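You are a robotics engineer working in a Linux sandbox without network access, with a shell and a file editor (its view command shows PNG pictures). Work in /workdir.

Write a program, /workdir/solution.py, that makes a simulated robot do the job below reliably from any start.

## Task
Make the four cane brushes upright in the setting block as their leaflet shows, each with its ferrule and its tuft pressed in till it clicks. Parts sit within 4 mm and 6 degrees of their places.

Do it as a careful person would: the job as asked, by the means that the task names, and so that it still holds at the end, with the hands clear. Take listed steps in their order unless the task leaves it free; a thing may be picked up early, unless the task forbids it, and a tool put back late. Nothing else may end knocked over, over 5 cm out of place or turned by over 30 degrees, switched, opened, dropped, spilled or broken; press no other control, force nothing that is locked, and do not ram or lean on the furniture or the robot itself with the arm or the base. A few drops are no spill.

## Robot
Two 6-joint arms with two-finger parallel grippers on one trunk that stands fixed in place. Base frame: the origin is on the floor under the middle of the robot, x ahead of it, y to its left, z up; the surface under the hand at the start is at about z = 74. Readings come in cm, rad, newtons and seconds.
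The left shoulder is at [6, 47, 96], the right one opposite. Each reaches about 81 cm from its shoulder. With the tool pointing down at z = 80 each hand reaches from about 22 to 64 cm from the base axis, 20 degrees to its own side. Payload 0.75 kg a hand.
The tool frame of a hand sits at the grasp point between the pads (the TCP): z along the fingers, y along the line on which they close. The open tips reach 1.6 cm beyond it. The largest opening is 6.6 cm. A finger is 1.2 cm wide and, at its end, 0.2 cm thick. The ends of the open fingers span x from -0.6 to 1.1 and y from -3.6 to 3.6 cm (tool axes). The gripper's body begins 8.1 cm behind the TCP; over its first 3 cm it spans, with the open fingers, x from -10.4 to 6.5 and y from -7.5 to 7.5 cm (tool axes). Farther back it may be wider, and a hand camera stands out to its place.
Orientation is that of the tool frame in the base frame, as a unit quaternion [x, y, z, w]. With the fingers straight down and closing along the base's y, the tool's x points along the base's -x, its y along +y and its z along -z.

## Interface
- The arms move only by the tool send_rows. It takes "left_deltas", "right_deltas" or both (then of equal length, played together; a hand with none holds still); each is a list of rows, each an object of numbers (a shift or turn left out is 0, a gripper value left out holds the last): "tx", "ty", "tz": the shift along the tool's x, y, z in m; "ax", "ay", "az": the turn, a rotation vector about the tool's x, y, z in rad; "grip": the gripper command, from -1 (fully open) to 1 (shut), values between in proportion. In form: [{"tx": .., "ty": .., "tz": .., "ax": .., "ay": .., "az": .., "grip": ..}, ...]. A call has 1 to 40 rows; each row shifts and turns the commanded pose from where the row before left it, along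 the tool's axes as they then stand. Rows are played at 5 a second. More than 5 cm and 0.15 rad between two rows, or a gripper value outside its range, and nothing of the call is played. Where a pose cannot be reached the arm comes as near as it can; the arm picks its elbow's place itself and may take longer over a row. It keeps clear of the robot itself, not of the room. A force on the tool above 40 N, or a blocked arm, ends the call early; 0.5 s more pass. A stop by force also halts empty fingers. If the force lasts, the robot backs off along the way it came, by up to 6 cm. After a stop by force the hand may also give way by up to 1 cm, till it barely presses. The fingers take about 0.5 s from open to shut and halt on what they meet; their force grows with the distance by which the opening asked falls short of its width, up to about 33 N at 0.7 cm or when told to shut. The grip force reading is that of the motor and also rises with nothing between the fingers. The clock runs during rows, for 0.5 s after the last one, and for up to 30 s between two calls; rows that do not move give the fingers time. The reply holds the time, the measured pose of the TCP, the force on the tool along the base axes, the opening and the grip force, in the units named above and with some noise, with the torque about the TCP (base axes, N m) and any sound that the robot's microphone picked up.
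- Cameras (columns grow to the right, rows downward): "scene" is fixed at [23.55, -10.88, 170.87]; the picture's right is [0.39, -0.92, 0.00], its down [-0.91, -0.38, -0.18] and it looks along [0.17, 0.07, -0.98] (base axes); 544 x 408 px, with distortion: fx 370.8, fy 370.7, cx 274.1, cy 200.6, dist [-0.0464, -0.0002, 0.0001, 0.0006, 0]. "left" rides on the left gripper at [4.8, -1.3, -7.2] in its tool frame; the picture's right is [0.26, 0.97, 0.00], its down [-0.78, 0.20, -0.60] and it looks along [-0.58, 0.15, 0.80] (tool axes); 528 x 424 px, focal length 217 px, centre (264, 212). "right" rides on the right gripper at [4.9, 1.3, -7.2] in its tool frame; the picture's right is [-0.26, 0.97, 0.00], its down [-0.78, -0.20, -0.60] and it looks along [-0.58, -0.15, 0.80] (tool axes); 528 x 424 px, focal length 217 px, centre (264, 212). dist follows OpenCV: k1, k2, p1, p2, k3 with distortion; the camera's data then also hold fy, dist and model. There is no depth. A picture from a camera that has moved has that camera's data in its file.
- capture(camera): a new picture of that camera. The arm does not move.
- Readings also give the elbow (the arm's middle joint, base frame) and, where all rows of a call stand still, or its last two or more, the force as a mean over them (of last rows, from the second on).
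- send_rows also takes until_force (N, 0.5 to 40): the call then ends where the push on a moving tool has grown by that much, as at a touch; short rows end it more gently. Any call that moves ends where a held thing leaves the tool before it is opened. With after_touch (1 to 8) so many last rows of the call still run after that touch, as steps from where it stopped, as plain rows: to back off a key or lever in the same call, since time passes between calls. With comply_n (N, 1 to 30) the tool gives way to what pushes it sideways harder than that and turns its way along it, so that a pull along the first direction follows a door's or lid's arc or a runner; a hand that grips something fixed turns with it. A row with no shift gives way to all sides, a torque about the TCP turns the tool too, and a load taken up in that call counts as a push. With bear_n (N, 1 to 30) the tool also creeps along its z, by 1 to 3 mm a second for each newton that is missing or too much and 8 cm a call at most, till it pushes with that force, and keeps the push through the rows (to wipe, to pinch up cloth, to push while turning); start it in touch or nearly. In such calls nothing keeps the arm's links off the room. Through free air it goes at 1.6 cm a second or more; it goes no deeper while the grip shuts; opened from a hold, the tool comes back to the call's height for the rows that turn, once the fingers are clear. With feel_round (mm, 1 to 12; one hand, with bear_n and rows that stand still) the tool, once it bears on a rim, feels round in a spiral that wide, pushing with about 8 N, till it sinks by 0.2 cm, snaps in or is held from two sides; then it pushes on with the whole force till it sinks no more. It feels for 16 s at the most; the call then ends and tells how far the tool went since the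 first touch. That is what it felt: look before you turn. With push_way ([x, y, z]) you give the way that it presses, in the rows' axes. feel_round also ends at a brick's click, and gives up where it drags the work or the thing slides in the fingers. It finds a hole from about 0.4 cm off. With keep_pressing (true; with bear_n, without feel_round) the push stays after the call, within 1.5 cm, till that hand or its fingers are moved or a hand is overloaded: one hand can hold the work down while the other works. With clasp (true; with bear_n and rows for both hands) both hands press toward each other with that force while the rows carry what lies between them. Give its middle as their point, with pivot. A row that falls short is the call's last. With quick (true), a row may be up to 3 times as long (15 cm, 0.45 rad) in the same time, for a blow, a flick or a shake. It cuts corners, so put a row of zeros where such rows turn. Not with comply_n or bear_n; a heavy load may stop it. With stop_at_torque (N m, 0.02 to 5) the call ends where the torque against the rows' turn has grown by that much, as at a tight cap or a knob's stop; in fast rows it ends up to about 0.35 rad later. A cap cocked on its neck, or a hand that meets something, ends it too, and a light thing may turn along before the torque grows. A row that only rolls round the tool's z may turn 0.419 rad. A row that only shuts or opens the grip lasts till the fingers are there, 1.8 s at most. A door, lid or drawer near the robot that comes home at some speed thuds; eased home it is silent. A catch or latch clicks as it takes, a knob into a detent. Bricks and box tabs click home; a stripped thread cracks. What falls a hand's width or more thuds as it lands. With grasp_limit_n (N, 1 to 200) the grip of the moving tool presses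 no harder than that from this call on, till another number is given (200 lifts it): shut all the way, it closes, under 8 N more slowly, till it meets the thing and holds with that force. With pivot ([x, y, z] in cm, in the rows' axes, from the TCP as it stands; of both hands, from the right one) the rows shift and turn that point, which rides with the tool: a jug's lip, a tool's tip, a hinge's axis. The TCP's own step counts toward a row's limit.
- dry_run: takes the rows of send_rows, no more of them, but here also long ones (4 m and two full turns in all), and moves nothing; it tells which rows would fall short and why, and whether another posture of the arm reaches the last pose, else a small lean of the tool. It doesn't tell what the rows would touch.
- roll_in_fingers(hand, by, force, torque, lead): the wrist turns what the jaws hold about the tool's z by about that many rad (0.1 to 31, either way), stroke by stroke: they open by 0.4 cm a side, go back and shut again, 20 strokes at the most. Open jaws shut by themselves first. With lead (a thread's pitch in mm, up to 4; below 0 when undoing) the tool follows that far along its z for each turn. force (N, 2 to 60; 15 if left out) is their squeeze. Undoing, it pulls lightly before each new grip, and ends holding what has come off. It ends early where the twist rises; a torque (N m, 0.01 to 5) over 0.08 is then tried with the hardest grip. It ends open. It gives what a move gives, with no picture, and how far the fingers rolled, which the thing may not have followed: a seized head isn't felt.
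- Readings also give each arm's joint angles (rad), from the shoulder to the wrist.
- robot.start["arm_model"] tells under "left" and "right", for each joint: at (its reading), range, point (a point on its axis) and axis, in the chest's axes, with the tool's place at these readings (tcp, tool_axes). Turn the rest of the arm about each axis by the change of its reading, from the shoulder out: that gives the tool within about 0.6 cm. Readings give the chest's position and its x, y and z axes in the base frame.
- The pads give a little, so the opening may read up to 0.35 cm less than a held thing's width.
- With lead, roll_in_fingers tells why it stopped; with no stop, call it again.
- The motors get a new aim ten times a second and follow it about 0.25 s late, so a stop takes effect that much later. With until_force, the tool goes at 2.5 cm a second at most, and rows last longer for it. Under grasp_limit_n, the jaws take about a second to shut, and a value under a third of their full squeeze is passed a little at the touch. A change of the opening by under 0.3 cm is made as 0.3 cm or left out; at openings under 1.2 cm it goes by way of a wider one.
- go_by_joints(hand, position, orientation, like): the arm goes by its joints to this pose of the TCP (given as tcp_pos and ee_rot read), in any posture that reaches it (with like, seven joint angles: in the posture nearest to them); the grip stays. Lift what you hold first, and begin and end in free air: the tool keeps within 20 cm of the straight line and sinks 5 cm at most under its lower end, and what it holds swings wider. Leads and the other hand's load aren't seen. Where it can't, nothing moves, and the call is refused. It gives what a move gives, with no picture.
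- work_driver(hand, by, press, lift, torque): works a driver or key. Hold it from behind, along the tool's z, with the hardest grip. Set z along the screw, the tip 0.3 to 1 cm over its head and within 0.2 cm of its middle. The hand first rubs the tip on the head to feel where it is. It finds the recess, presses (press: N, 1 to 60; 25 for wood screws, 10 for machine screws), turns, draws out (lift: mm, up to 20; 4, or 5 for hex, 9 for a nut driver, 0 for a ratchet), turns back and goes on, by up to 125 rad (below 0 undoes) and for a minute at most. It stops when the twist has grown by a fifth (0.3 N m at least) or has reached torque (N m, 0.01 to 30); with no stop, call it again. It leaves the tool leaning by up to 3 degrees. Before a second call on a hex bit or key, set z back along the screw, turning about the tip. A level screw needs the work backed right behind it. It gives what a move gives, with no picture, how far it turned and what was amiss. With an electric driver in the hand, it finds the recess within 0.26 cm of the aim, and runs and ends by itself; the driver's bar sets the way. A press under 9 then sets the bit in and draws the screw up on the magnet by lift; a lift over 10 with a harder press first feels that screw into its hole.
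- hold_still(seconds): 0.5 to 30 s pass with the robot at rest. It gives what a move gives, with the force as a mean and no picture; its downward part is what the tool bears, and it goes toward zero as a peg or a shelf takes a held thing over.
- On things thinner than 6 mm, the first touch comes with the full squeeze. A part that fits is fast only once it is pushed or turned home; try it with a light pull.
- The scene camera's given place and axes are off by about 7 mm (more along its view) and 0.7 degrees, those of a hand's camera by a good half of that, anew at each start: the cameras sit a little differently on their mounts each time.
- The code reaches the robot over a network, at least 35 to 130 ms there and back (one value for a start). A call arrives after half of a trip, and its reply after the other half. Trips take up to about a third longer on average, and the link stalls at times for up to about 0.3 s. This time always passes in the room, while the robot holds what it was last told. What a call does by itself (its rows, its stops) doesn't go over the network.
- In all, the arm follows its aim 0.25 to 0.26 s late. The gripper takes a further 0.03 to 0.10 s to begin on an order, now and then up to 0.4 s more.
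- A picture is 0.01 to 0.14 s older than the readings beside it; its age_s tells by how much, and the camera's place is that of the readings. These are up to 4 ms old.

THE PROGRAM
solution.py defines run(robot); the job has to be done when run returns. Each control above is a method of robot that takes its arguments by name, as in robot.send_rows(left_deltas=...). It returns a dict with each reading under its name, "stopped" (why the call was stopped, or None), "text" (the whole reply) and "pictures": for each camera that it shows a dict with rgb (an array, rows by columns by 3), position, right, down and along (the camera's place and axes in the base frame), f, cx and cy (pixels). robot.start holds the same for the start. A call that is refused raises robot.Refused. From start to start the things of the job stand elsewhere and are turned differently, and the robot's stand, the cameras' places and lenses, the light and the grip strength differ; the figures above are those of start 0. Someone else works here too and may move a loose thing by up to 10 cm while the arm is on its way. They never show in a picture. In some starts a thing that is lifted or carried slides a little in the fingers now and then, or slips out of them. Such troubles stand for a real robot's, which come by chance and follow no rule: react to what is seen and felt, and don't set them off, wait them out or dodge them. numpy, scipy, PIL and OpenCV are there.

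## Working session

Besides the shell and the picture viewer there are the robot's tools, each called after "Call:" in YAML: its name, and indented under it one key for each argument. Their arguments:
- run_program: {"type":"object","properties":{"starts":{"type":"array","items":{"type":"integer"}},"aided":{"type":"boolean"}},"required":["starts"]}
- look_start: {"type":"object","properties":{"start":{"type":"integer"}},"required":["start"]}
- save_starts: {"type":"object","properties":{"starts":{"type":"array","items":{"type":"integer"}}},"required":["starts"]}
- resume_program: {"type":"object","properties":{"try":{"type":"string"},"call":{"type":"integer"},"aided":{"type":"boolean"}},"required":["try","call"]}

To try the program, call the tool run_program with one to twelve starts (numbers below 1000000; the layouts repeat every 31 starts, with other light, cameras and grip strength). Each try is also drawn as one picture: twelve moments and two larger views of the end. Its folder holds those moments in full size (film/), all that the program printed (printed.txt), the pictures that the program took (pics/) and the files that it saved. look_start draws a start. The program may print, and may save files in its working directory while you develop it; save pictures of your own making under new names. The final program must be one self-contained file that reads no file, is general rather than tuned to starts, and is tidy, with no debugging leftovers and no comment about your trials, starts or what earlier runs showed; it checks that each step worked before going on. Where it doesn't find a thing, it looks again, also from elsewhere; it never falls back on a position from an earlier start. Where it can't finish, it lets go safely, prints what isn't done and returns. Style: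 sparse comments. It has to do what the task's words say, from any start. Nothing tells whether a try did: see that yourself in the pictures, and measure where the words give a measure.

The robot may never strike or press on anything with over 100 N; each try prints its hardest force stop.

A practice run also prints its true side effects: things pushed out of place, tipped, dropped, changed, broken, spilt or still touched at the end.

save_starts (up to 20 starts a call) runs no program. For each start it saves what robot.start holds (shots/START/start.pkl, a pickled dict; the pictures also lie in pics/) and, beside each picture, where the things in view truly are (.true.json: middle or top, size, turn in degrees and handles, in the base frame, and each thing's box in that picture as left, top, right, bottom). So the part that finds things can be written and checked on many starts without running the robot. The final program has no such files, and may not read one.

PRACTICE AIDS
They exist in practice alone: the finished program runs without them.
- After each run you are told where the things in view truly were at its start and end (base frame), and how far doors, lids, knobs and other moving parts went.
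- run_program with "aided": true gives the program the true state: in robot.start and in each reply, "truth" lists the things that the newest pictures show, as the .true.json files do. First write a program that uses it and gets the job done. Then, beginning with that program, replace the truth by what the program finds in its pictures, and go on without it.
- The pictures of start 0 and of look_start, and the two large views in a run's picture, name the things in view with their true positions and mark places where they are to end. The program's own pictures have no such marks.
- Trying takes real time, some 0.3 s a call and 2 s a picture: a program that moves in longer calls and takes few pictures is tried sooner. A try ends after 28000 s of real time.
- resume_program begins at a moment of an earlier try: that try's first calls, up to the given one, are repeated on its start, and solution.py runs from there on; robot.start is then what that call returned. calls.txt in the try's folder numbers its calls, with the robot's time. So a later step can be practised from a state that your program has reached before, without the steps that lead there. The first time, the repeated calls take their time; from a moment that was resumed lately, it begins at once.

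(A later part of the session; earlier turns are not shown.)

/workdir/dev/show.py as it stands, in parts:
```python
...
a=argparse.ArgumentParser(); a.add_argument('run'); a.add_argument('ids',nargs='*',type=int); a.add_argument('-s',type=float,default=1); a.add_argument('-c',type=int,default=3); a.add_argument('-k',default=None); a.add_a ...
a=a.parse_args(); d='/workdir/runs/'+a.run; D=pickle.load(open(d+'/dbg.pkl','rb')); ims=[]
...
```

```bash
cd /workdir; for s in 2 11 21 23; do echo "--- $s"; grep -E "ENTRY|PRESSED|INSPECT|TROUBLE|examined|TEXT|REFUSED" runs/031_start$s/dbg.txt | cut -c1-215 | head -24; done; tail -n 5 /tmp/m3.txt /tmp/m7.txt | cut -c1-200
```

```text
--- 2
 100.0 #41   examined black cane [0.62 0.28] [55.32 17.7  75.4 ]/[-22.2 -67.8   0.6] [55.33 17.63 75.32]/[-18.8 -71.2   0.1] <[53.8, 11.8, 75.5] 161 90>
 205.9 #111 ENTRY cane 0 [0. 0. 0.] 0,-8,-3/-5 -2,-6,10/8 -7,-6,4/2 0,-1,8/6 D 0.82 4.2  <[60.7, -11.0, 81.1] -101 1> <[60.7, -11.0, 81.1] -101 1>
 213.5 #119 PRESSED False 2.28  <[60.8, -11.0, 79.7] -102 0> <[60.8, -11.0, 79.7] -102 0>
 237.4 #130 INSPECT cane 0.53 sup 0.42 [ 0.05 -0.01 -0.  ] 0.5 <[60.7, -11.0, 79.7] -102 0>
 249.9 #136   examined ferrule [0.72 0.75 0.64] [43.3  -9.34 74.25]/[ 1.5 -0.3 88.5] [43.44 -9.41 73.95]/[-0.1  0.5 89.5] <[43.5, -10.4, 74.9] -127 0>
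 311.7 #177 ENTRY ferrule 32 [0. 0. 0.] 1,1,2/2 11,1,12/14 -8,-5,-7/7 -3,8,0/8 0,5,-7/2 -1,6,-4/-1 -1,10,-1/0 D 0.91 2.1  <[60.5, -10.5, 84.8] -158 0> <[60.6, -10.8, 79.7] -101 3>
 321.6 #186 PRESSED False 1.99  <[60.6, -11.0, 83.9] -157 1> <[60.7, -11.0, 79.7] -100 1>
 343.0 #197 INSPECT ferrule 0.76 sup 0.46 [ 0.   -0.   -0.02] 0.0 <[60.7, -11.0, 83.9] -158 0>
 351.9 #203   examined pine tuft [0.91 0.42 0.18 0.16 0.13] [ 59.35 -32.85  75.01]/[ 1.2  0.3 88.7] [ 59.37 -32.8   74.94]/[ 1.4 -0.  88.6] <[59.6, -33.8, 79.0] -113 0>
 409.5 #243 ENTRY tuft 0 [0. 0. 0.] -19,-6,-23/-27 -21,-10,-18/-22 -13,-5,-8/-13 -14,-5,-11/-16 D 1.02 3.3  <[60.6, -11.0, 88.0] -153 1> <[60.7, -11.0, 79.7] -100 1>
 437.4 #263 ENTRY tuft 20 [0. 0. 0.] -1,-1,8/8 3,3,4/11 7,4,-6/5 24,9,15/19 40,13,19/23 D 0.65 2.0  <[61.2, -11.0, 88.4] -153 0> <[60.9, -11.0, 79.7] -101 3>
 472.1 #285 ENTRY tuft 32 [0. 0. 0.] -10,-2,3/3 13,9,31/34 31,33,39/68 18,34,53/81 19,42,68/74 37,10,46/26 P [ 0.01 -0.04 -1.23] D 1.23 6.5  <[60.7, -11.0, 87.8] -152 1> <[60.7, -11.1, 79.7] -101 1>
 493.4 #304 ENTRY tuft 0 [0. 0. 0.] 9,5,21/7 1,4,18/4 5,4,22/9 3,5,19/6 D 0.70 4.5  <[60.7, -11.0, 88.3] -153 0> <[60.7, -11.0, 79.7] -101 0>
 524.3 #325 ENTRY tuft 20 [0. 0. 0.] 1,4,-5/-5 -2,19,14/7 17,20,29/35 30,25,53/57 57,31,86/60 P [ 0.47  0.39 -0.02] D 0.02 9.8  <[61.1, -10.7, 89.0] -152 1> <[60.8, -10.9, 79.7] -101 2>
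 574.8 #358 ENTRY tuft 32 [0. 0. 0.] -9,-2,2/2 12,11,27/28 21,27,36/62 23,37,47/72 21,36,64/79 40,32,92/75 P [0.56 0.27 0.04] D -0.04 13.6  <[61.0, -10.9, 89.1] -151 2> <[61.0, -11.0, 79.7] -101 4>
 605.7 #379 ENTRY tuft 20 [0. 0. 0.] -5,1,-8/-8 0,6,8/0 2,14,23/23 13,19,53/65 38,30,89/70 P [0.41 0.26 0.03] D -0.03 13.7  <[60.9, -10.8, 89.1] -152 1> <[60.9, -11.0, 79.7] -100 3>
 637.1 #400 ENTRY tuft 20 [0. 0. 0.] -10,0,-3/-3 6,9,20/16 29,17,36/52 48,19,59/58 51,31,89/58 P [ 0.5   0.36 -0.02] D 0.02 11.4  <[61.1, -10.7, 89.0] -152 1> <[60.8, -11.0, 79.7] -99 2>
 668.7 #421 ENTRY tuft 20 [-0.07 -0.11  0.  ] -2,-2,-7/-7 4,4,18/11 22,21,33/42 23,21,55/55 42,33,87/56 P [ 0.37  0.2  -0.01] D 0.01 11.4  <[60.9, -10.9, 89.1] -151 1> <[60.9, -10.9, 79.7] -98 3>
 712.9 #453 ENTRY tuft 20 [ 0.11 -0.07  0.  ] -9,-5,0/0 1,-2,1/1 4,14,-5/-3 40,2,23/18 42,27,29/21 D 0.56 1.5  <[61.2, -10.8, 88.5] -152 1> <[60.9, -10.9, 79.7] -100 3>
 723.0 #461 TEXT send_rows ['heard: snap']
 723.0 #462 PRESSED True 1.47  <[60.6, -10.8, 87.6] -152 1> <[60.7, -10.9, 79.7] -99 1>
 748.4 #474 INSPECT tuft 0.78 sup 0.48 [ 0.01 -0.   -0.03] 0.5 <[60.7, -11.0, 87.7] -152 0>
--- 11
  97.4 #41   examined black cane [0.68 0.32] [52.06 23.46 75.35]/[  6.4 -83.6   0.3] [51.8  23.58 75.4 ]/[  7.5 -82.5   0.3] <[53.9, 16.8, 75.5] -173 90>
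 185.4 #100 ENTRY cane 0 [0. 0. 0.] 5,0,-10/-2 9,2,-1/6 0,-3,-14/-6 0,-3,-7/0 D 0.97 3.2  <[60.6, -11.0, 81.1] -122 0> <[60.6, -11.0, 81.1] -122 0>
 192.4 #108 PRESSED False 2.35  <[60.8, -10.9, 79.7] -123 1> <[60.8, -10.9, 79.7] -123 1>
 216.1 #119 INSPECT cane 0.50 sup 0.41 [ 0.01 -0.01 -0.02] 0.1 <[60.7, -11.0, 79.7] -123 0>
 227.1 #125   examined ferrule [0.87 0.78 0.41 0.38] [43.41  3.87 74.14]/[-1.1  0.1 88.9] [50.3   4.03 73.94]/[-0.9  0.2 89.1] <[44.6, 2.3, 74.9] -51 0>
 290.1 #167 ENTRY ferrule 32 [0. 0. 0.] -10,4,7/7 5,-9,5/12 9,9,-9/3 -10,13,-18/-14 5,9,-9/-23 13,-4,2/-20 13,9,15/-6 D 0.74 1.3  <[60.6, -10.8, 85.1] -66 4> <[60.7, -10.9, 79.7] -120 1>
 300.4 #177 PRESSED False 2.00  <[60.6, -10.7, 83.9] -65 2> <[60.6, -10.9, 79.7] -120 2>
 325.1 #188 INSPECT ferrule 0.79 sup 0.45 [-0.05 -0.    0.02] 0.2 <[60.7, -11.0, 83.9] -65 0>
 338.4 #194   examined pine tuft [0.81 0.42 0.42 0.23 0.22 0.17] [ 50.89 -20.08  74.83]/[-0.   1.9 88.1] [ 50.81 -19.76  74.91]/[ 1.1  0.5 88.8] <[52.0, -21.6, 79.0] -78 0>
 409.4 #243 ENTRY tuft 20 [0. 0. 0.] 1,11,3/2 9,18,27/28 27,41,41/55 43,37,64/61 59,50,97/63 P [0.53 0.56 0.08] D -0.08 12.9  <[61.1, -10.3, 89.0] -132 2> <[60.9, -10.8, 79.7] -123 4>
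 441.9 #265 ENTRY tuft 32 [0. 0. 0.] -7,5,1/1 -10,10,8/8 17,11,2/10 23,10,7/15 24,9,-9/4 29,30,-31/-32 D 1.17 3.9  <[61.1, -10.7, 87.8] -133 1> <[60.9, -10.9, 79.7] -120 3>
 461.1 #284 ENTRY tuft 0 [0. 0. 0.] -5,-6,-4/3 -9,-6,0/8 -7,-5,-7/0 -8,-3,1/8 D 0.88 4.3  <[60.6, -11.0, 88.1] -133 1> <[60.6, -11.0, 79.7] -120 0>
 488.2 #304 ENTRY tuft 20 [0. 0. 0.] -16,-2,-2/-2 8,17,20/17 18,22,2/17 29,9,3/17 38,27,-5/5 D 0.91 4.7  <[61.3, -10.6, 88.0] -132 1> <[61.0, -10.8, 79.7] -123 4>
 520.3 #325 ENTRY tuft 32 [0. 0. 0.] -5,-4,-36/-36 -4,-3,-11/-48 -1,15,-6/-53 0,13,0/-50 19,2,2/-49 41,20,32/-20 D 0.52 3.2  <[61.2, -10.8, 88.5] -133 2> <[60.9, -11.0, 79.7] -121 3>
 556.8 #356 ENTRY tuft 0 [0. 0. 0.] -1,-9,16/19 6,1,49/52 17,8,81/83 29,17,108/110 P [0.24 0.28 0.15] D -0.15 13.0  <[60.9, -10.4, 89.0] -133 1> <[60.8, -10.8, 79.7] -121 3>
 598.1 #387 ENTRY tuft 20 [0. 0. 0.] 2,-1,3/3 5,9,-1/1 8,31,21/20 27,4,14/27 56,23,32/34 D 0.52 4.1  <[61.3, -10.7, 88.4] -133 1> <[61.0, -10.9, 79.7] -124 4>
 607.1 #394 TEXT send_rows ['heard: snap']
 607.1 #395 PRESSED True 1.40  <[60.9, -10.6, 87.6] -133 2> <[60.8, -10.8, 79.7] -123 2>
 632.9 #407 INSPECT tuft 0.86 sup 0.56 [-0.01 -0.03 -0.06] 0.4 <[60.7, -11.0, 87.7] -133 0>
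--- 21
  96.2 #39   examined blue cane [0.82 0.37 0.32 0.31 0.3  0.29 0.2 ] [37.03 12.72 75.35]/[ 25.2 -64.8   0.6] [36.99 12.72 75.32]/[ 26.6 -63.4   1.5] <[40.0, 9.5, 75.5] -154 90>
 196.2 #108 ENTRY cane 0 [0. 0. 0.] -5,10,1/-9 0,8,14/4 -1,5,14/3 -2,4,14/3 D 0.76 4.5  <[60.6, -5.0, 81.1] -90 1> <[60.6, -5.0, 81.1] -90 1>
 203.6 #116 PRESSED False 2.20  <[60.7, -5.0, 79.7] -91 0> <[60.7, -5.0, 79.7] -91 0>
 223.5 #127 INSPECT cane 0.61 sup 0.39 [0.04 0.04 0.02] 0.2 <[60.7, -5.0, 79.7] -91 0>
 235.3 #133   examined ferrule [0.72 0.75 0.63 0.56] [42.2  -9.59 74.26]/[-0.6  0.5 89.2] [42.15 -9.23 73.95]/[-0.6 -0.6 89.1] <[42.9, -8.1, 74.9] -98 0>
 314.9 #186 ENTRY ferrule 32 [0. 0. 0.] 1,-1,20/20 18,-7,36/56 17,-17,37/52 21,-5,54/75 6,-1,71/66 -9,11,93/57 -33,22,62/-6 P [-0.49  0.36 -1.03] D 1.03 5.3  <[60.5, -4.6, 84.3] -97 4> <[60.6, -4.8, 79.7] -98 3>
 322.3 #193 PRESSED False 1.79  <[60.9, -4.9, 84.1] -97 1> <[60.8, -5.0, 79.7] -98 1>
 341.1 #204 INSPECT ferrule 0.82 sup 0.45 [ 0.07  0.06 -0.04] 0.4 <[60.7, -5.0, 83.9] -97 0>
 351.9 #210   examined iris tuft [0.7  0.4  0.39 0.28 0.26 0.26 0.26] [ 55.21 -31.68  74.89]/[ 0.3  0.5 89.4] [ 55.21 -31.61  74.87]/[ 0.6  0.6 89.1] <[56.2, -30.2, 79.0] -77 0>
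 441.0 #275 ENTRY tuft 0 [0. 0. 0.] 15,11,19/30 22,16,55/65 28,22,86/95 32,28,114/122 P [0.31 0.48 0.26] D -0.26 14.8  <[60.5, -4.5, 89.0] -76 1> <[60.8, -4.8, 79.7] -97 2>
 468.6 #296 ENTRY tuft 20 [0. 0. 0.] 1,-3,7/6 9,3,31/37 13,34,49/59 -3,45,75/64 -6,9,113/60 P [-0.02  0.11  0.26] D -0.26 9.5  <[60.1, -4.9, 89.1] -76 1> <[60.6, -5.2, 79.7] -95 3>
 513.9 #329 ENTRY tuft 32 [0. 0. 0.] -3,-12,2/2 7,10,26/27 0,21,41/65 0,17,60/69 -13,28,82/64 -1,10,118/59 P [0.07 0.06 0.32] D -0.32 12.4  <[60.0, -4.9, 89.1] -75 1> <[60.7, -5.1, 79.7] -94 2>
 550.1 #360 ENTRY tuft 0 [0. 0. 0.] 6,3,28/19 10,6,64/54 17,8,94/83 24,13,126/113 P [0.23 0.24 0.35] D -0.35 15.6  <[60.6, -4.7, 89.0] -75 1> <[60.8, -4.9, 79.7] -93 2>
 576.9 #380 ENTRY tuft 20 [0. 0. 0.] 5,4,10/9 2,5,3/13 8,17,8/20 0,-3,-5/12 -2,1,-11/2 D 0.96 3.3  <[59.7, -4.9, 88.0] -76 2> <[60.8, -5.0, 79.7] -94 1>
 649.7 #435 ENTRY tuft 32 [0. 0. 0.] -1,6,7/6 6,12,31/36 0,34,39/64 2,37,61/75 -6,22,83/67 -14,6,117/59 P [-0.13  0.13  0.25] D -0.25 10.8  <[59.9, -4.9, 89.0] -74 1> <[60.7, -5.2, 79.7] -95 2>
 677.2 #456 ENTRY tuft 20 [0. 0. 0.] -8,1,2/2 -5,6,16/18 3,25,34/49 0,32,60/59 -4,8,100/61 P [-0.2   0.18  0.09] D -0.09 12.3  <[59.6, -4.7, 89.0] -75 2> <[60.7, -5.1, 79.7] -93 1>
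 706.0 #478 ENTRY tuft 20 [0. 0. 0.] 1,11,-1/-1 6,16,23/19 9,36,38/53 8,30,66/61 -4,15,105/58 P [-0.2   0.23  0.15] D -0.15 10.6  <[59.7, -4.7, 89.0] -75 2> <[60.6, -5.1, 79.7] -91 2>
 733.1 #499 ENTRY tuft 20 [-0.13  0.    0.  ] 9,3,0/-1 3,11,2/0 0,18,-26/-27 -5,-5,-12/-41 0,-1,3/-37 D 0.81 1.4  <[59.7, -5.0, 88.1] -76 2> <[60.8, -5.0, 79.7] -90 0>
 745.5 #510 PRESSED False 8.47  <[56.7, -5.7, 82.4] -75 26> <[60.7, -5.0, 79.7] -86 0>
 768.9 #523 INSPECT tuft 0.08 sup 0.04 [ 0.03 -0.    0.25] 0.1 <[52.1, -5.1, 75.1] -85 85>
 779.0 #529   examined iris tuft [0.4  0.26] [57.78 -7.37 76.26]/[ 6.1  1.3 83.8] [55.56 -5.62 74.72]/[-80.   -9.    4.3] <[52.1, -5.1, 75.1] -85 85>
 857.8 #563   examined iris tuft [0.79 0.23] [55.32 -6.85 74.72]/[-82.9   5.7   4.2] [55.44 -6.24 74.74]/[-84.7  -2.    4.9] <[52.1, -5.1, 75.1] -85 85>
 857.8 #563 TROUBLE no hand gets at the iris tuft
 874.1 #572   examined iris tuft [0.8 0.2] [55.44 -6.24 74.74]/[-84.7  -2.    4.9] [55.43 -6.29 74.84]/[-85.7  -1.6   4. ] <[52.1, -5.1, 75.1] -85 85>
--- 23
  94.5 #39   examined red cane [0.77 0.3  0.18] [56.83 22.68 75.43]/[-16.2 -73.8  -0. ] [56.87 22.61 75.55]/[-17.6 -72.4   0.3] <[56.4, 17.9, 75.5] 162 90>
 194.3 #101 ENTRY cane 0 [0. 0. 0.] 11,7,1/14 10,9,9/22 16,9,37/49 20,12,65/76 P [-0.33 -0.2  -2.27] D 2.27 4.9  <[60.4, 0.9, 79.7] -170 4> <[60.4, 0.9, 79.7] -170 4>
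 197.8 #105 PRESSED False 2.33  <[60.6, 1.1, 79.7] -170 2> <[60.6, 1.1, 79.7] -170 2>
 217.1 #117 INSPECT cane 0.54 sup 0.42 [ 0.01 -0.02 -0.02] 0.5 <[60.7, 1.0, 79.7] -170 0>
 230.2 #123   examined ferrule [0.94 0.93 0.86 0.7 ] [ 43.34 -12.72  74.23]/[ 1.1 -0.3 88.9] [ 53.47 -13.54  74.04]/[-1.1 -0.5 88.8] <[44.2, -12.5, 74.9] -113 0>
 294.5 #164 ENTRY ferrule 32 [0. 0. 0.] -7,-5,-1/-1 10,5,15/13 3,2,1/14 9,7,-7/7 12,5,9/16 0,0,8/25 -8,0,6/20 D 0.83 3.2  <[60.4, 1.2, 84.9] -74 1> <[60.6, 1.1, 79.7] -167 2>
 304.3 #173 PRESSED False 2.43  <[60.6, 0.9, 83.9] -78 1> <[60.7, 0.9, 79.7] -167 1>
 323.3 #185 INSPECT ferrule 0.93 sup 0.56 [ 0.02 -0.    0.01] 0.2 <[60.7, 1.0, 83.9] -78 0>
 336.6 #191   examined flax tuft [0.76 0.38 0.36 0.35 0.28 0.23 0.21] [ 50.4  -33.04  74.89]/[ 0.2  0.7 89.3] [ 50.45 -32.83  74.68]/[ 0. -0. 90.] <[51.3, -32.6, 79.0] -104 0>
 411.8 #243 ENTRY tuft 0 [0. 0. 0.] 7,-1,7/-4 7,2,13/1 8,2,22/9 6,5,13/1 D 0.77 3.9  <[60.8, 1.1, 88.3] -169 1> <[60.7, 1.0, 79.7] -167 0>
 436.9 #263 ENTRY tuft 20 [0. 0. 0.] -1,2,8/8 3,6,28/36 4,12,8/24 2,-6,2/27 -3,-12,-11/10 D 0.96 3.2  <[60.6, 0.8, 88.1] -169 1> <[60.6, 0.9, 79.7] -168 1>
 465.8 #284 ENTRY tuft 32 [0. 0. 0.] 4,8,-13/-13 3,11,8/-6 4,10,13/6 -1,-1,11/18 0,-10,-2/15 -8,-3,-18/-1 D 1.03 3.4  <[60.7, 0.8, 88.0] -170 1> <[60.7, 0.9, 79.7] -168 1>
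 485.5 #303 ENTRY tuft 0 [0. 0. 0.] 7,-5,-3/11 8,0,12/27 8,-1,22/37 3,0,16/31 D 0.74 3.5  <[60.7, 1.1, 88.4] -169 1> <[60.7, 1.0, 79.7] -168 0>
 510.8 #323 ENTRY tuft 20 [0. 0. 0.] 2,12,19/18 2,12,8/18 0,31,18/35 4,4,0/18 -8,-14,6/25 D 0.79 2.9  <[60.6, 0.8, 88.3] -170 0> <[60.6, 0.9, 79.7] -168 1>
 540.4 #344 ENTRY tuft 32 [0. 0. 0.] 12,7,-4/-4 7,14,24/18 5,11,-9/9 -1,10,-4/5 -6,-22,0/6 -2,4,-2/4 D 0.88 2.5  <[60.6, 0.9, 88.2] -170 1> <[60.7, 1.0, 79.7] -168 1>
 549.1 #351 TEXT send_rows ['heard: snap']
 549.1 #352 PRESSED True 1.65  <[60.8, 1.2, 87.6] -173 1> <[60.7, 1.1, 79.7] -170 1>
 575.5 #365 INSPECT tuft 0.78 sup 0.62 [-0.01  0.01 -0.14] 0.2 <[60.7, 1.0, 87.7] -173 0>
==> /tmp/m3.txt <==
Trouble with the blue brush: the fingers have missed the iris tuft.
Trouble with the blue brush: the fingers have missed the iris tuft.
Trouble with the blue brush: the fingers have missed the iris tuft.
Not done: the tuft of the blue brush, the ferrule of the white brush, the tuft of the white brush.
robot 2985 s, cpu 180 s

==> /tmp/m7.txt <==
Trouble with the black brush: no hand gets at the pine tuft.
Trouble with the black brush: no hand gets at the pine tuft.
Trouble with the black brush: no hand gets at the pine tuft.
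Not done: the tuft of the black brush, the ferrule of the white brush, the tuft of the white brush.
robot 1448 s, cpu 97 s
```

```bash
cd /workdir; awk '$1>375 && $1<580' runs/031_start21/dbg.txt | grep -E "place|held|socket|beside|ENTRY" | cut -c1-200 | head -48
```

```text
 381.2 #227   held iris tuft 0 [0.5  0.49 0.49] [0.68 0.87] [ 2.58 -0.05  2.42] [ 55.1  -31.59  79.07]/[ 1.6 -0.4 88.3] <[55.9, -30.3, 83.4] -77 1>
 381.2 #227 place 2.0286784377809752 -0.4413627369071378 [ 0.86  0.96  0.98  1.91 -0.74 -1.56]
 397.7 #237   held iris tuft 1 [0.45 0.52 0.57] [0.69 0.92] [ 2.22 -0.14  2.8 ] [61.51 -6.67 90.11]/[-0.7 -0.2 89.3] <[61.6, -5.2, 94.3] -77 1>
 402.2 #241   held iris tuft 0 [0.54 0.56 0.55] [0.69 0.92] [ 2.18 -0.14  2.85] [60.44 -6.29 87.36]/[ 0.4  0.2 89.5] <[60.6, -4.8, 91.6] -77 1>
 402.2 #241   socket 0.73 [ 0.44 -0.07 -0.28] ERR own [ 0.3  -0.11  0.29]
 402.2 #242   beside 0.59 0.61 n 50 slide -0.26 range 10.57 [-0.12  0.16 -0.54] ERR two [ 0.04 -0.07  0.45] tilt [60.08 -6.15 86.85]/[-0.3  0.  89.7]
 406.0 #245   held iris tuft 0 [0.63 0.64 0.64] [0.69 0.92] [ 2.2  -0.12  2.82] [60.39 -6.31 85.33]/[ 0.5 -0.  89.5] <[60.5, -4.8, 89.5] -77 1>
 406.0 #245   socket 0.50 [ 0.51 -0.11 -0.15] ERR own [ 0.28 -0.1   0.24]
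 406.0 #246   beside 0.52 0.57 n 55 slide -0.17 range 10.62 [-0.09  0.13 -0.44] ERR two [ 0.12 -0.08  0.27] tilt [60.15 -6.23 84.91]/[-0.5  0.  89.5]
 415.4 #252   held iris tuft 0 [0.55 0.56 0.55] [0.69 0.92] [ 2.19 -0.14  2.84] [60.93 -6.42 87.36]/[-0.3 -0.2 89.6] <[61.0, -5.0, 91.5] -77 1>
 415.4 #252   socket 0.72 [ 0.47 -0.07 -0.3 ] ERR own [ 0.3  -0.07  0.41]
 415.4 #253   beside 0.57 0.56 n 43 slide -0.22 range 10.59 [-0.11  0.18 -0.59] ERR two [ 0.08 -0.04  0.45] tilt [60.64 -6.39 86.76]/[-1.2 -0.3 88.8]
 419.7 #256   held iris tuft 0 [0.59 0.55 0.58] [0.67 0.92] [ 2.23 -0.12  2.79] [60.44 -6.43 85.21]/[-0.5 -0.3 89.5] <[60.6, -5.0, 89.4] -77 1>
 419.7 #256   socket 0.65 [ 0.26 -0.11 -0.11] ERR own [ 0.41 -0.05  0.16]
 419.7 #257   beside 0.52 0.55 n 50 slide -0.37 range 10.38 [-0.1   0.12 -0.41] ERR two [0.06 0.01 0.23] tilt [59.98 -6.26 84.87]/[-1.1 -0.1 88.9]
 428.9 #263   held iris tuft 0 [0.6  0.61 0.61] [0.71 0.92] [ 2.17 -0.13  2.85] [60.7  -6.39 87.18]/[ 0.2  0.3 89.6] <[60.8, -4.9, 91.3] -77 1>
 428.9 #263   socket 0.68 [ 0.48 -0.05 -0.28] ERR own [ 0.29 -0.12  0.41]
 428.9 #264   beside 0.56 0.56 n 44 slide -0.24 range 10.59 [-0.12  0.17 -0.58] ERR two [ 0.06 -0.08  0.46] tilt [60.38 -6.36 86.59]/[-0.4  0.4 89.5]
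 433.0 #267   held iris tuft 0 [0.6  0.6  0.58] [0.69 0.92] [ 2.21 -0.12  2.81] [60.47 -6.37 85.31]/[ 0.3  0.1 89.7] <[60.6, -4.9, 89.5] -77 1>
 433.0 #267   socket 0.66 [ 0.24 -0.08 -0.09] ERR own [ 0.51 -0.08  0.15]
 433.0 #268   beside 0.59 0.61 n 55 slide -0.42 range 10.35 [-0.11  0.11 -0.39] ERR two [ 0.11 -0.02  0.24] tilt [59.96 -6.18 85.01]/[-0.1  0.7 89.3]
 441.0 #275 ENTRY tuft 0 [0. 0. 0.] 15,11,19/30 22,16,55/65 28,22,86/95 32,28,114/122 P [0.31 0.48 0.26] D -0.26 14.8  <[60.5, -4.5, 89.0] -76 1> <[60.8, -4.8, 79.7] -97 2>
 447.2 #279   held iris tuft 0 [0.49 0.49 0.45] [0.63 0.92] [ 2.14 -0.18  2.93] [59.79 -7.79 89.75]/[ -2.3 -19.1  70.7] <[59.7, -7.5, 93.8] -88 19>
 447.2 #279   socket 0.56 [-0.03 -0.02 -0.05] ERR own [ 0.82 -0.36  0.01]
 451.5 #283   held iris tuft 0 [0.54 0.56 0.46] [0.66 0.92] [ 2.13 -0.16  2.93] [59.82 -6.7  87.32]/[ -2.  -20.   69.9] <[59.8, -6.5, 91.3] -88 20>
 451.5 #283   socket 0.50 [ 0.25 -0.1  -0.18] ERR own [ 0.48 -0.26  0.19]
 451.5 #284   beside 0.56 0.68 n 50 slide -0.49 range 10.43 [-0.15  0.12 -0.45] ERR two [ 0.03 -0.13  0.32] tilt [59.24 -6.6  86.95]/[ -2.4 -19.8  70.1]
 455.6 #287   held iris tuft 0 [0.57 0.57 0.59] [0.65 0.92] [ 2.16 -0.14  2.88] [60.   -6.44 85.57]/[ -1.9 -20.1  69.8] <[60.0, -6.3, 89.6] -88 20>
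 455.6 #287   socket 0.50 [ 0.2  -0.07 -0.07] ERR own [ 0.52 -0.24  0.03]
 455.6 #288   beside 0.57 0.71 n 56 slide -0.51 range 10.35 [-0.15  0.11 -0.42] ERR two [ 0.05 -0.1   0.17] tilt [59.41 -6.37 85.24]/[ -2.6 -19.9  69.9]
 468.6 #296 ENTRY tuft 20 [0. 0. 0.] 1,-3,7/6 9,3,31/37 13,34,49/59 -3,45,75/64 -6,9,113/60 P [-0.02  0.11  0.26] D -0.26 9.5  <[60.1, -4.9, 89.1] -76 1> <[60.6, -5.2, 79.7] -95 3>
 475.0 #300   held iris tuft 1 [0.45 0.5  0.56] [0.62 0.92] [ 2.06 -0.2   3.08] [59.88 -7.88 89.9 ]/[ -5.3 -31.   58.4] <[59.5, -8.3, 93.7] -95 31>
 475.0 #300   socket 0.48 [ 0.06 -0.01 -0.11] ERR own [ 0.79 -0.47 -0.07]
 479.9 #304   held iris tuft 0 [0.56 0.56 0.54] [0.63 0.92] [ 2.   -0.21  3.18] [60.   -6.89 87.31]/[ -6.2 -31.2  58. ] <[59.5, -7.3, 91.1] -95 32>
 479.9 #304   socket 0.63 [ 0.3  -0.08 -0.23] ERR own [ 0.61 -0.41  0.04]
 479.9 #305   beside 0.57 0.65 n 52 slide -0.58 range 10.63 [-0.19  0.11 -0.45] ERR two [ 0.1  -0.23  0.23] tilt [59.34 -6.83 86.97]/[ -6.  -31.1  58.2]
 484.2 #308   held iris tuft 0 [0.56 0.4  0.54] [0.62 0.92] [ 2.13 -0.19  2.96] [60.   -6.31 85.51]/[ -4.8 -31.5  58. ] <[59.8, -6.8, 89.2] -95 32>
 484.2 #308   socket 0.58 [ 0.32 -0.12 -0.15] ERR own [ 0.38 -0.32  0.07]
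 484.2 #309   beside 0.54 0.60 n 49 slide -0.33 range 10.62 [-0.16  0.11 -0.43] ERR two [ 0.09 -0.22  0.18] tilt [59.56 -6.22 85.16]/[ -4.9 -31.2  58.3]
 493.4 #315   held iris tuft 1 [0.48 0.55 0.57] [0.64 0.95] [ 2.29 -0.2   3.32] [60.41 -6.77 86.95]/[ -5.8 -31.5  57.8] <[60.0, -7.2, 90.7] -93 32>
 493.4 #315   socket 0.63 [ 0.25 -0.07 -0.17] ERR own [ 0.59 -0.42  0.02]
 493.4 #316   beside 0.56 0.65 n 50 slide -0.69 range 10.55 [-0.17  0.06 -0.29] ERR two [-0.02 -0.22  0.26] tilt [59.65 -6.61 86.87]/[ -4.6 -31.3  58.3]
 497.7 #319   held iris tuft 0 [0.48 0.49 0.49] [0.65 0.95] [ 2.34 -0.21  3.22] [60.15 -6.4  85.84]/[ -6.  -31.5  57.8] <[59.8, -6.9, 89.5] -93 32>
 497.7 #319   socket 0.55 [ 0.2  -0.08 -0.11] ERR own [ 0.57 -0.35  0.05]
 497.7 #320   beside 0.63 0.54 n 43 slide -0.61 range 10.53 [-0.16  0.07 -0.3 ] ERR two [ 0.03 -0.17  0.26] tilt [59.46 -6.18 85.74]/[ -5.1 -31.3  58.2]
 513.9 #329 ENTRY tuft 32 [0. 0. 0.] -3,-12,2/2 7,10,26/27 0,21,41/65 0,17,60/69 -13,28,82/64 -1,10,118/59 P [0.07 0.06 0.32] D -0.32 12.4  <[60.0, -4.9, 89.1] -75 1> <[60.7, -5.1, 79.7] -94 2>
 519.3 #333   held iris tuft 0 [0.56 0.55 0.55] [0.68 0.95] [ 2.34 -0.16  3.18] [60.97 -6.51 90.02]/[ 0.4 -0.2 89.5] <[61.0, -5.0, 94.2] -76 2>
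 524.1 #337   held iris tuft 0 [0.56 0.57 0.58] [0.68 0.95] [ 2.38 -0.15  3.13] [60.35 -6.31 87.21]/[ 0.5  0.4 89.4] <[60.4, -4.8, 91.4] -75 2>
```

```bash
cd /workdir; python3 dev/show.py 031_start21 241 245 267 -s 3 -c 3 -k 170,70,350,300; cp v/m.png v/a.png; python3 dev/show.py 031_start21 242 246 268 -s 3 -c 3 -k 170,100,350,300; python3 -c "
import cv2,numpy as np
cv2.imwrite('v/m.png',np.vstack([cv2.imread('v/a.png'),cv2.imread('v/m.png')]))"
```

```text
(no output)
```

View /workdir/v/m.png

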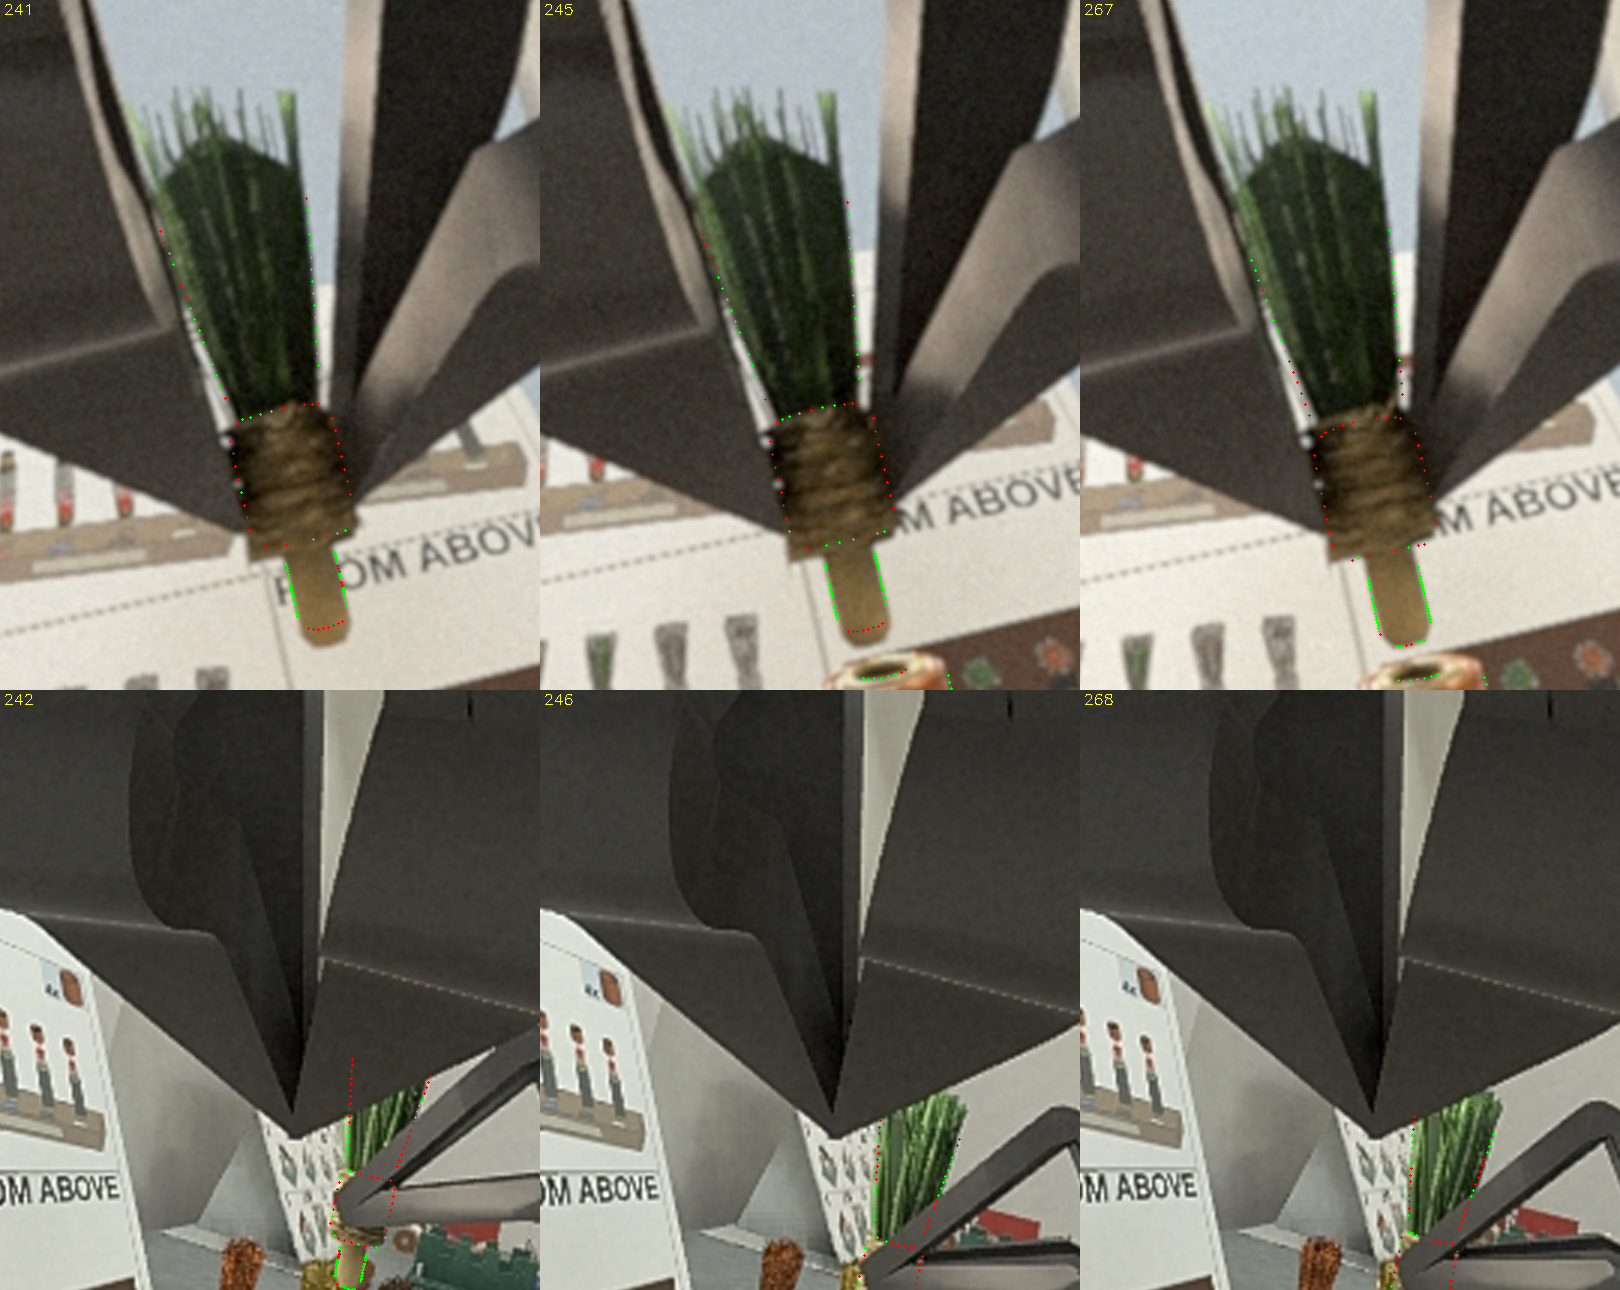

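```bash
cd /workdir; python3 dev/show.py 031_start21 241 267 -s 4 -c 2 -k 220,240,330,370; cp v/m.png v/a.png; python3 dev/show.py 031_start21 242 268 -s 4 -c 2 -k 200,260,310,390; python3 -c "
import cv2,numpy as np
cv2.imwrite('v/m.png',np.hstack([cv2.imread('v/a.png'),cv2.imread('v/m.png')]))"; for s in 2 11 23; do echo $s; awk '/===== tuft/{f=1} f' runs/031_start$s/dbg.txt | grep -E "beside|ENTRY" | grep -B1 ENTRY | grep -v "^--" | sed -E 's/tilt.*//; s/ENTRY tuft ([0-9]+).* D ([-0-9.]+).*/   -> \1 D \2/' | paste - - | cut -c14-170; done
```

```text
2
 beside 0.61 0.51 n 37 slide 0.11 range 11.06 [-0.13 -0.06 -0.23] ERR two [0.12 0.01 0.09] 	 409.5 #243    -> 0 D 1.02
 beside 0.61 0.40 n 28 slide 0.24 range 11.17 [-0.08 -0.04 -0.15] ERR two [-0.    0.04 -0.07] 	 437.4 #263    -> 20 D 0.65
 beside 0.58 0.59 n 41 slide 0.26 range 11.22 [-0.11 -0.06 -0.17] ERR two [ 0.09 -0.02  0.03] 	 472.1 #285    -> 32 D 1.23
 beside 0.62 0.53 n 37 slide 0.19 range 11.06 [-0.1  -0.04 -0.19] ERR two [ 0.17 -0.02  0.07] 	 493.4 #304    -> 0 D 0.70
 beside 0.59 0.63 n 40 slide 0.07 range 11.11 [-0.09 -0.05 -0.14] ERR two [ 0.06 -0.01 -0.03] 	 524.3 #325    -> 20 D 0.02
 beside 0.61 0.60 n 42 slide 0.34 range 11.24 [-0.12 -0.07 -0.21] ERR two [ 0.03 -0.   -0.  ] 	 574.8 #358    -> 32 D -0.04
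 beside 0.59 0.62 n 40 slide 0.19 range 11.19 [-0.13 -0.07 -0.22] ERR two [ 0.12 -0.02  0.01] 	 605.7 #379    -> 20 D -0.03
 beside 0.62 0.59 n 38 slide 0.28 range 11.14 [-0.1  -0.05 -0.19] ERR two [ 0.01 -0.05  0.04] 	 637.1 #400    -> 20 D 0.02
 beside 0.64 0.57 n 37 slide 0.08 range 11.08 [-0.11 -0.06 -0.17] ERR two [0.06 0.03 0.04] 	 668.7 #421    -> 20 D 0.01
 beside 0.66 0.64 n 40 slide 0.09 range 11.11 [-0.1  -0.06 -0.16] ERR two [ 0.09 -0.01 -0.01] 	 712.9 #453    -> 20 D 0.56
11
 beside 0.43 0.64 n 49 slide 0.22 range 10.81 [-0.16 -0.09 -0.29] ERR two [ 0.13 -0.02  0.02] 	 409.4 #243    -> 20 D -0.08
 beside 0.49 0.56 n 43 slide 0.22 range 10.80 [-0.15 -0.1  -0.26] ERR two [ 0.07 -0.05  0.02] 	 441.9 #265    -> 32 D 1.17
 beside 0.49 0.55 n 45 slide 0.27 range 10.85 [-0.21 -0.13 -0.41] ERR two [0.12 0.   0.04] 	 461.1 #284    -> 0 D 0.88
 beside 0.49 0.52 n 39 slide 0.22 range 10.82 [-0.17 -0.11 -0.31] ERR two [ 0.09 -0.04  0.03] 	 488.2 #304    -> 20 D 0.91
 beside 0.51 0.58 n 43 slide 0.26 range 10.79 [-0.17 -0.12 -0.3 ] ERR two [ 0.1   0.01 -0.  ] 	 520.3 #325    -> 32 D 0.52
 beside 0.52 0.47 n 38 slide 0.32 range 10.97 [-0.14 -0.08 -0.29] ERR two [ 0.13 -0.05  0.03] 	 556.8 #356    -> 0 D -0.15
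 beside 0.48 0.61 n 46 slide 0.02 range 10.98 [-0.18 -0.14 -0.31] ERR two [ 0.17  0.28 -0.05] 	 598.1 #387    -> 20 D 0.52
23
 beside 0.55 0.48 n 38 slide -0.25 range 10.01 [-0.02 -0.    0.  ] ERR two [-0.04 -0.02  0.05] 	 411.8 #243    -> 0 D 0.77
 beside 0.62 0.69 n 50 slide -0.15 range 9.92 [-0.03  0.01 -0.04] ERR two [ 0.05 -0.1   0.04] 	 436.9 #263    -> 20 D 0.96
 beside 0.52 0.64 n 45 slide -0.04 range 10.06 [ 0.04 -0.03  0.11] ERR two [-0.07 -0.07  0.09] 	 465.8 #284    -> 32 D 1.03
 beside 0.51 0.60 n 50 slide -0.20 range 10.02 [-0.03  0.01 -0.02] ERR two [-0.01 -0.17  0.07] 	 485.5 #303    -> 0 D 0.74
 beside 0.44 0.73 n 56 slide -0.09 range 10.06 [-0.02  0.01 -0.03] ERR two [ 0.07 -0.17  0.05] 	 510.8 #323    -> 20 D 0.79
 beside 0.50 0.64 n 48 slide -0.06 range 10.15 [-0.03  0.02 -0.05] ERR two [ 0.13 -0.16 -0.01] 	 540.4 #344    -> 32 D 0.88
```

View /workdir/v/m.png

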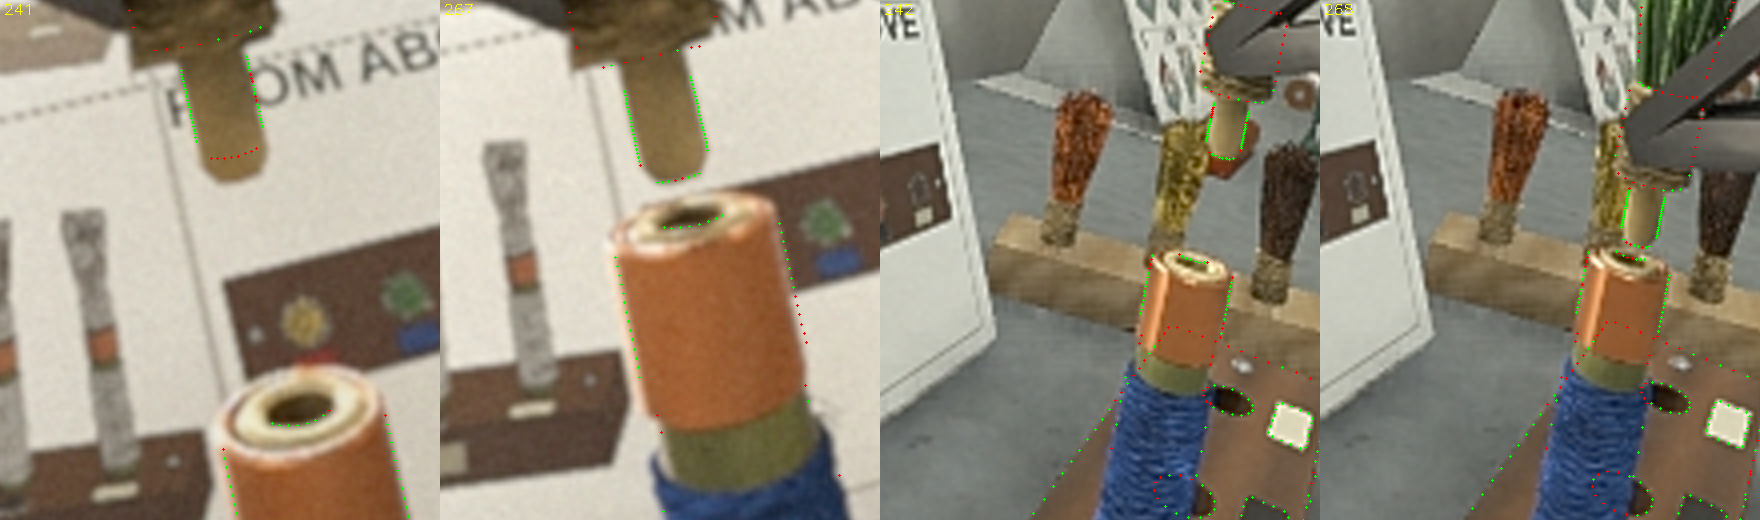

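```bash
cd /workdir; awk '$1>733 && $1<750' runs/031_start21/dbg.txt | grep -E "sink|press" | cut -c1-120;  awk '$1>540 && $1<550' runs/031_start23/dbg.txt | grep -E "sink|press" | cut -c1-120; awk '$1>712 && $1<724' runs/031_start2/dbg.txt | grep -E "sink|press" | cut -c1-120; for s in 2 11 21 23; do awk '/===== tuft/{exit} 1' runs/031_start$s/dbg.txt | grep -E "beside|socket|ENTRY" | grep -B2 ENTRY | grep -v "^--" | sed -E 's/tilt.*//; s/ENTRY ([a-z]+ [0-9]+).* D ([-0-9.]+).*/   -> \1 D \2/; s/^ *[0-9.]+ #[0-9]+ +//' | paste - - - | cut -c1-200; done
```

```text
 734.1 #500   sink [-0.17 -0.11 -1.17] lag 0.08 [-8.4, -11.2, 4.0]
 735.1 #501   sink [-0.09 -0.08 -1.21] lag 0.38 [-9.9, -11.7, 4.9]
 736.0 #502   sink [ 0.05  0.04 -1.18] lag 0.74 [-10.0, -10.1, 7.0]
 737.4 #503   press 3 [ 0.09  0.05 -1.18] [-7.9, -10.3, 7.9] [ 0.  -0.1 -0.1]
 738.8 #504   press 6 [ 0.14  0.11 -1.17] [-6.6, -7.1, 14.0] [-0.  -0.3  0.1]
 740.1 #505   press 9 [ 0.18  0.14 -1.18] [-7.4, -8.1, 16.6] [ 0.2 -0.2 -0.3]
 741.5 #506   press 12 [ 0.18  0.13 -1.18] [-9.7, -10.6, 18.9] [ 0.1 -0.2 -0.4]
 742.8 #507   press 15 [ 0.15  0.15 -1.19] [-3.2, -2.2, 23.9] [ 0.4 -0.2 -0.5]
 744.2 #508   press 18 [-0.01  0.16 -1.57] [1.0, 2.9, 24.5] [ 0.5  0.3 -0.4]
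 745.5 #509   press 21 [-1.94 -1.1  -8.47] [1.5, 2.0, 2.9] [-2.   6.1 -1.3]
 541.5 #345   sink [ 0.03 -0.12 -1.27] lag -0.14 [-9.3, -11.4, 4.2]
 542.5 #346   sink [ 0.11  0.11 -1.26] lag 0.21 [-9.2, -10.9, 6.6]
 543.5 #347   sink [ 0.17  0.17 -1.25] lag 0.57 [-1.3, -1.5, 5.8]
 544.9 #348   press 3 [ 0.16  0.15 -1.31] [-6.9, -9.1, 8.1] [ 0.1 -0.1 -0.1]
 546.3 #349   press 6 [ 0.19  0.15 -1.34] [0.9, 0.7, 10.7] [ 0.1 -0.3 -0.1]
 547.7 #350   press 9 [ 0.19  0.17 -1.39] [-5.1, -6.9, 14.0] [ 0.3 -0.4 -0.2]
 549.1 #351   press 12 [ 0.18  0.15 -1.65] [-4.4, -6.8, 16.8] [-0.  -0.1 -0.2]
 714.2 #454   sink [ 0.58  0.11 -0.8 ] lag 0.12 [4.9, 3.1, 1.7]
 715.3 #455   sink [ 0.4   0.17 -1.21] lag 0.06 [7.8, 4.2, 2.5]
 716.3 #456   sink [ 0.42  0.26 -1.25] lag 0.37 [11.2, 7.0, 4.3]
 717.3 #457   sink [ 0.37  0.29 -1.27] lag 0.69 [11.7, 6.2, 4.4]
 718.7 #458   press 3 [ 0.34  0.29 -1.29] [8.8, 5.4, 9.4] [-0.1 -0.2  0. ]
 720.1 #459   press 6 [ 0.12  0.3  -1.32] [4.1, 2.7, 10.3] [-0.3  0.2  0.5]
 721.6 #460   press 9 [ 0.12  0.29 -1.34] [3.9, 2.2, 14.8] [-0.2  0.2  0.4]
 723.0 #461   press 12 [ 0.08  0.18 -1.47] [0.5, -1.2, 16.8] [-0.5  0.5  0.3]
socket 0.82 [-0.01  0.    0.01] ERR own [ 0.1   0.04 -0.04]	beside 0.59 0.50 n 32 slide -0.02 range 14.55 [-0.05  0.01 -0.03] ERR two [ 0.09  0.04 -0.03] 	-> cane 0 D 0.82
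socket 0.66 [ 0.05  0.07 -0.  ] ERR own [ 0.14 -0.17 -0.07]	beside 0.57 0.47 n 20 slide -0.79 range 9.35 [-0.22  0.11 -0.39] ERR two [-0.43  0.29  0.22] 	-> ferrule 32 D 0.91
socket 0.80 [-0.01 -0.01  0.02] ERR own [ 0.08 -0.02 -0.03]	beside 0.81 0.63 n 47 slide 0.09 range 14.84 [ 0.01  0.01 -0.  ] ERR two [ 0.12  0.01 -0.1 ] 	-> cane 0 D 0.97
socket 0.49 [-0.11 -0.01  0.07] ERR own [ 0.6   0.16 -0.67]	beside 0.73 0.38 n 15 slide -0.75 range 10.10 [-0.18 -0.11 -0.08] ERR two [ 0.1   0.06 -0.12] 	-> ferrule 32 D 0.74
socket 0.80 [-0.01  0.    0.  ] ERR own [ 0.12  0.   -0.04]	beside 0.84 0.60 n 40 slide 0.00 range 13.76 [-0.04  0.   -0.03] ERR two [ 0.12  0.   -0.04] 	-> cane 0 D 0.76
socket 0.69 [ 0.13  0.03 -0.06] ERR own [ 0.76 -0.44 -0.33]	beside 0.79 0.30 n 12 slide -0.83 range 10.61 [-0.11 -0.01 -0.02] ERR two [ 0.05 -0.26 -0.03] 	-> ferrule 32 D 1.03
socket 0.80 [-0.06 -0.03  0.06] ERR own [ 0.12  0.03 -0.06]	beside 0.68 0.49 n 31 slide -0.08 range 12.75 [-0.09  0.01 -0.08] ERR two [0.06 0.02 0.1 ] 	-> cane 0 D 2.27
socket 0.50 [ 0.02  0.05 -0.  ] ERR own [ 0.14 -0.05  0.05]	beside 0.78 0.61 n 20 slide -0.01 range 9.62 [-0.1   0.02 -0.17] ERR two [ 0.13 -0.05  0.05] 	-> ferrule 32 D 0.83
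```

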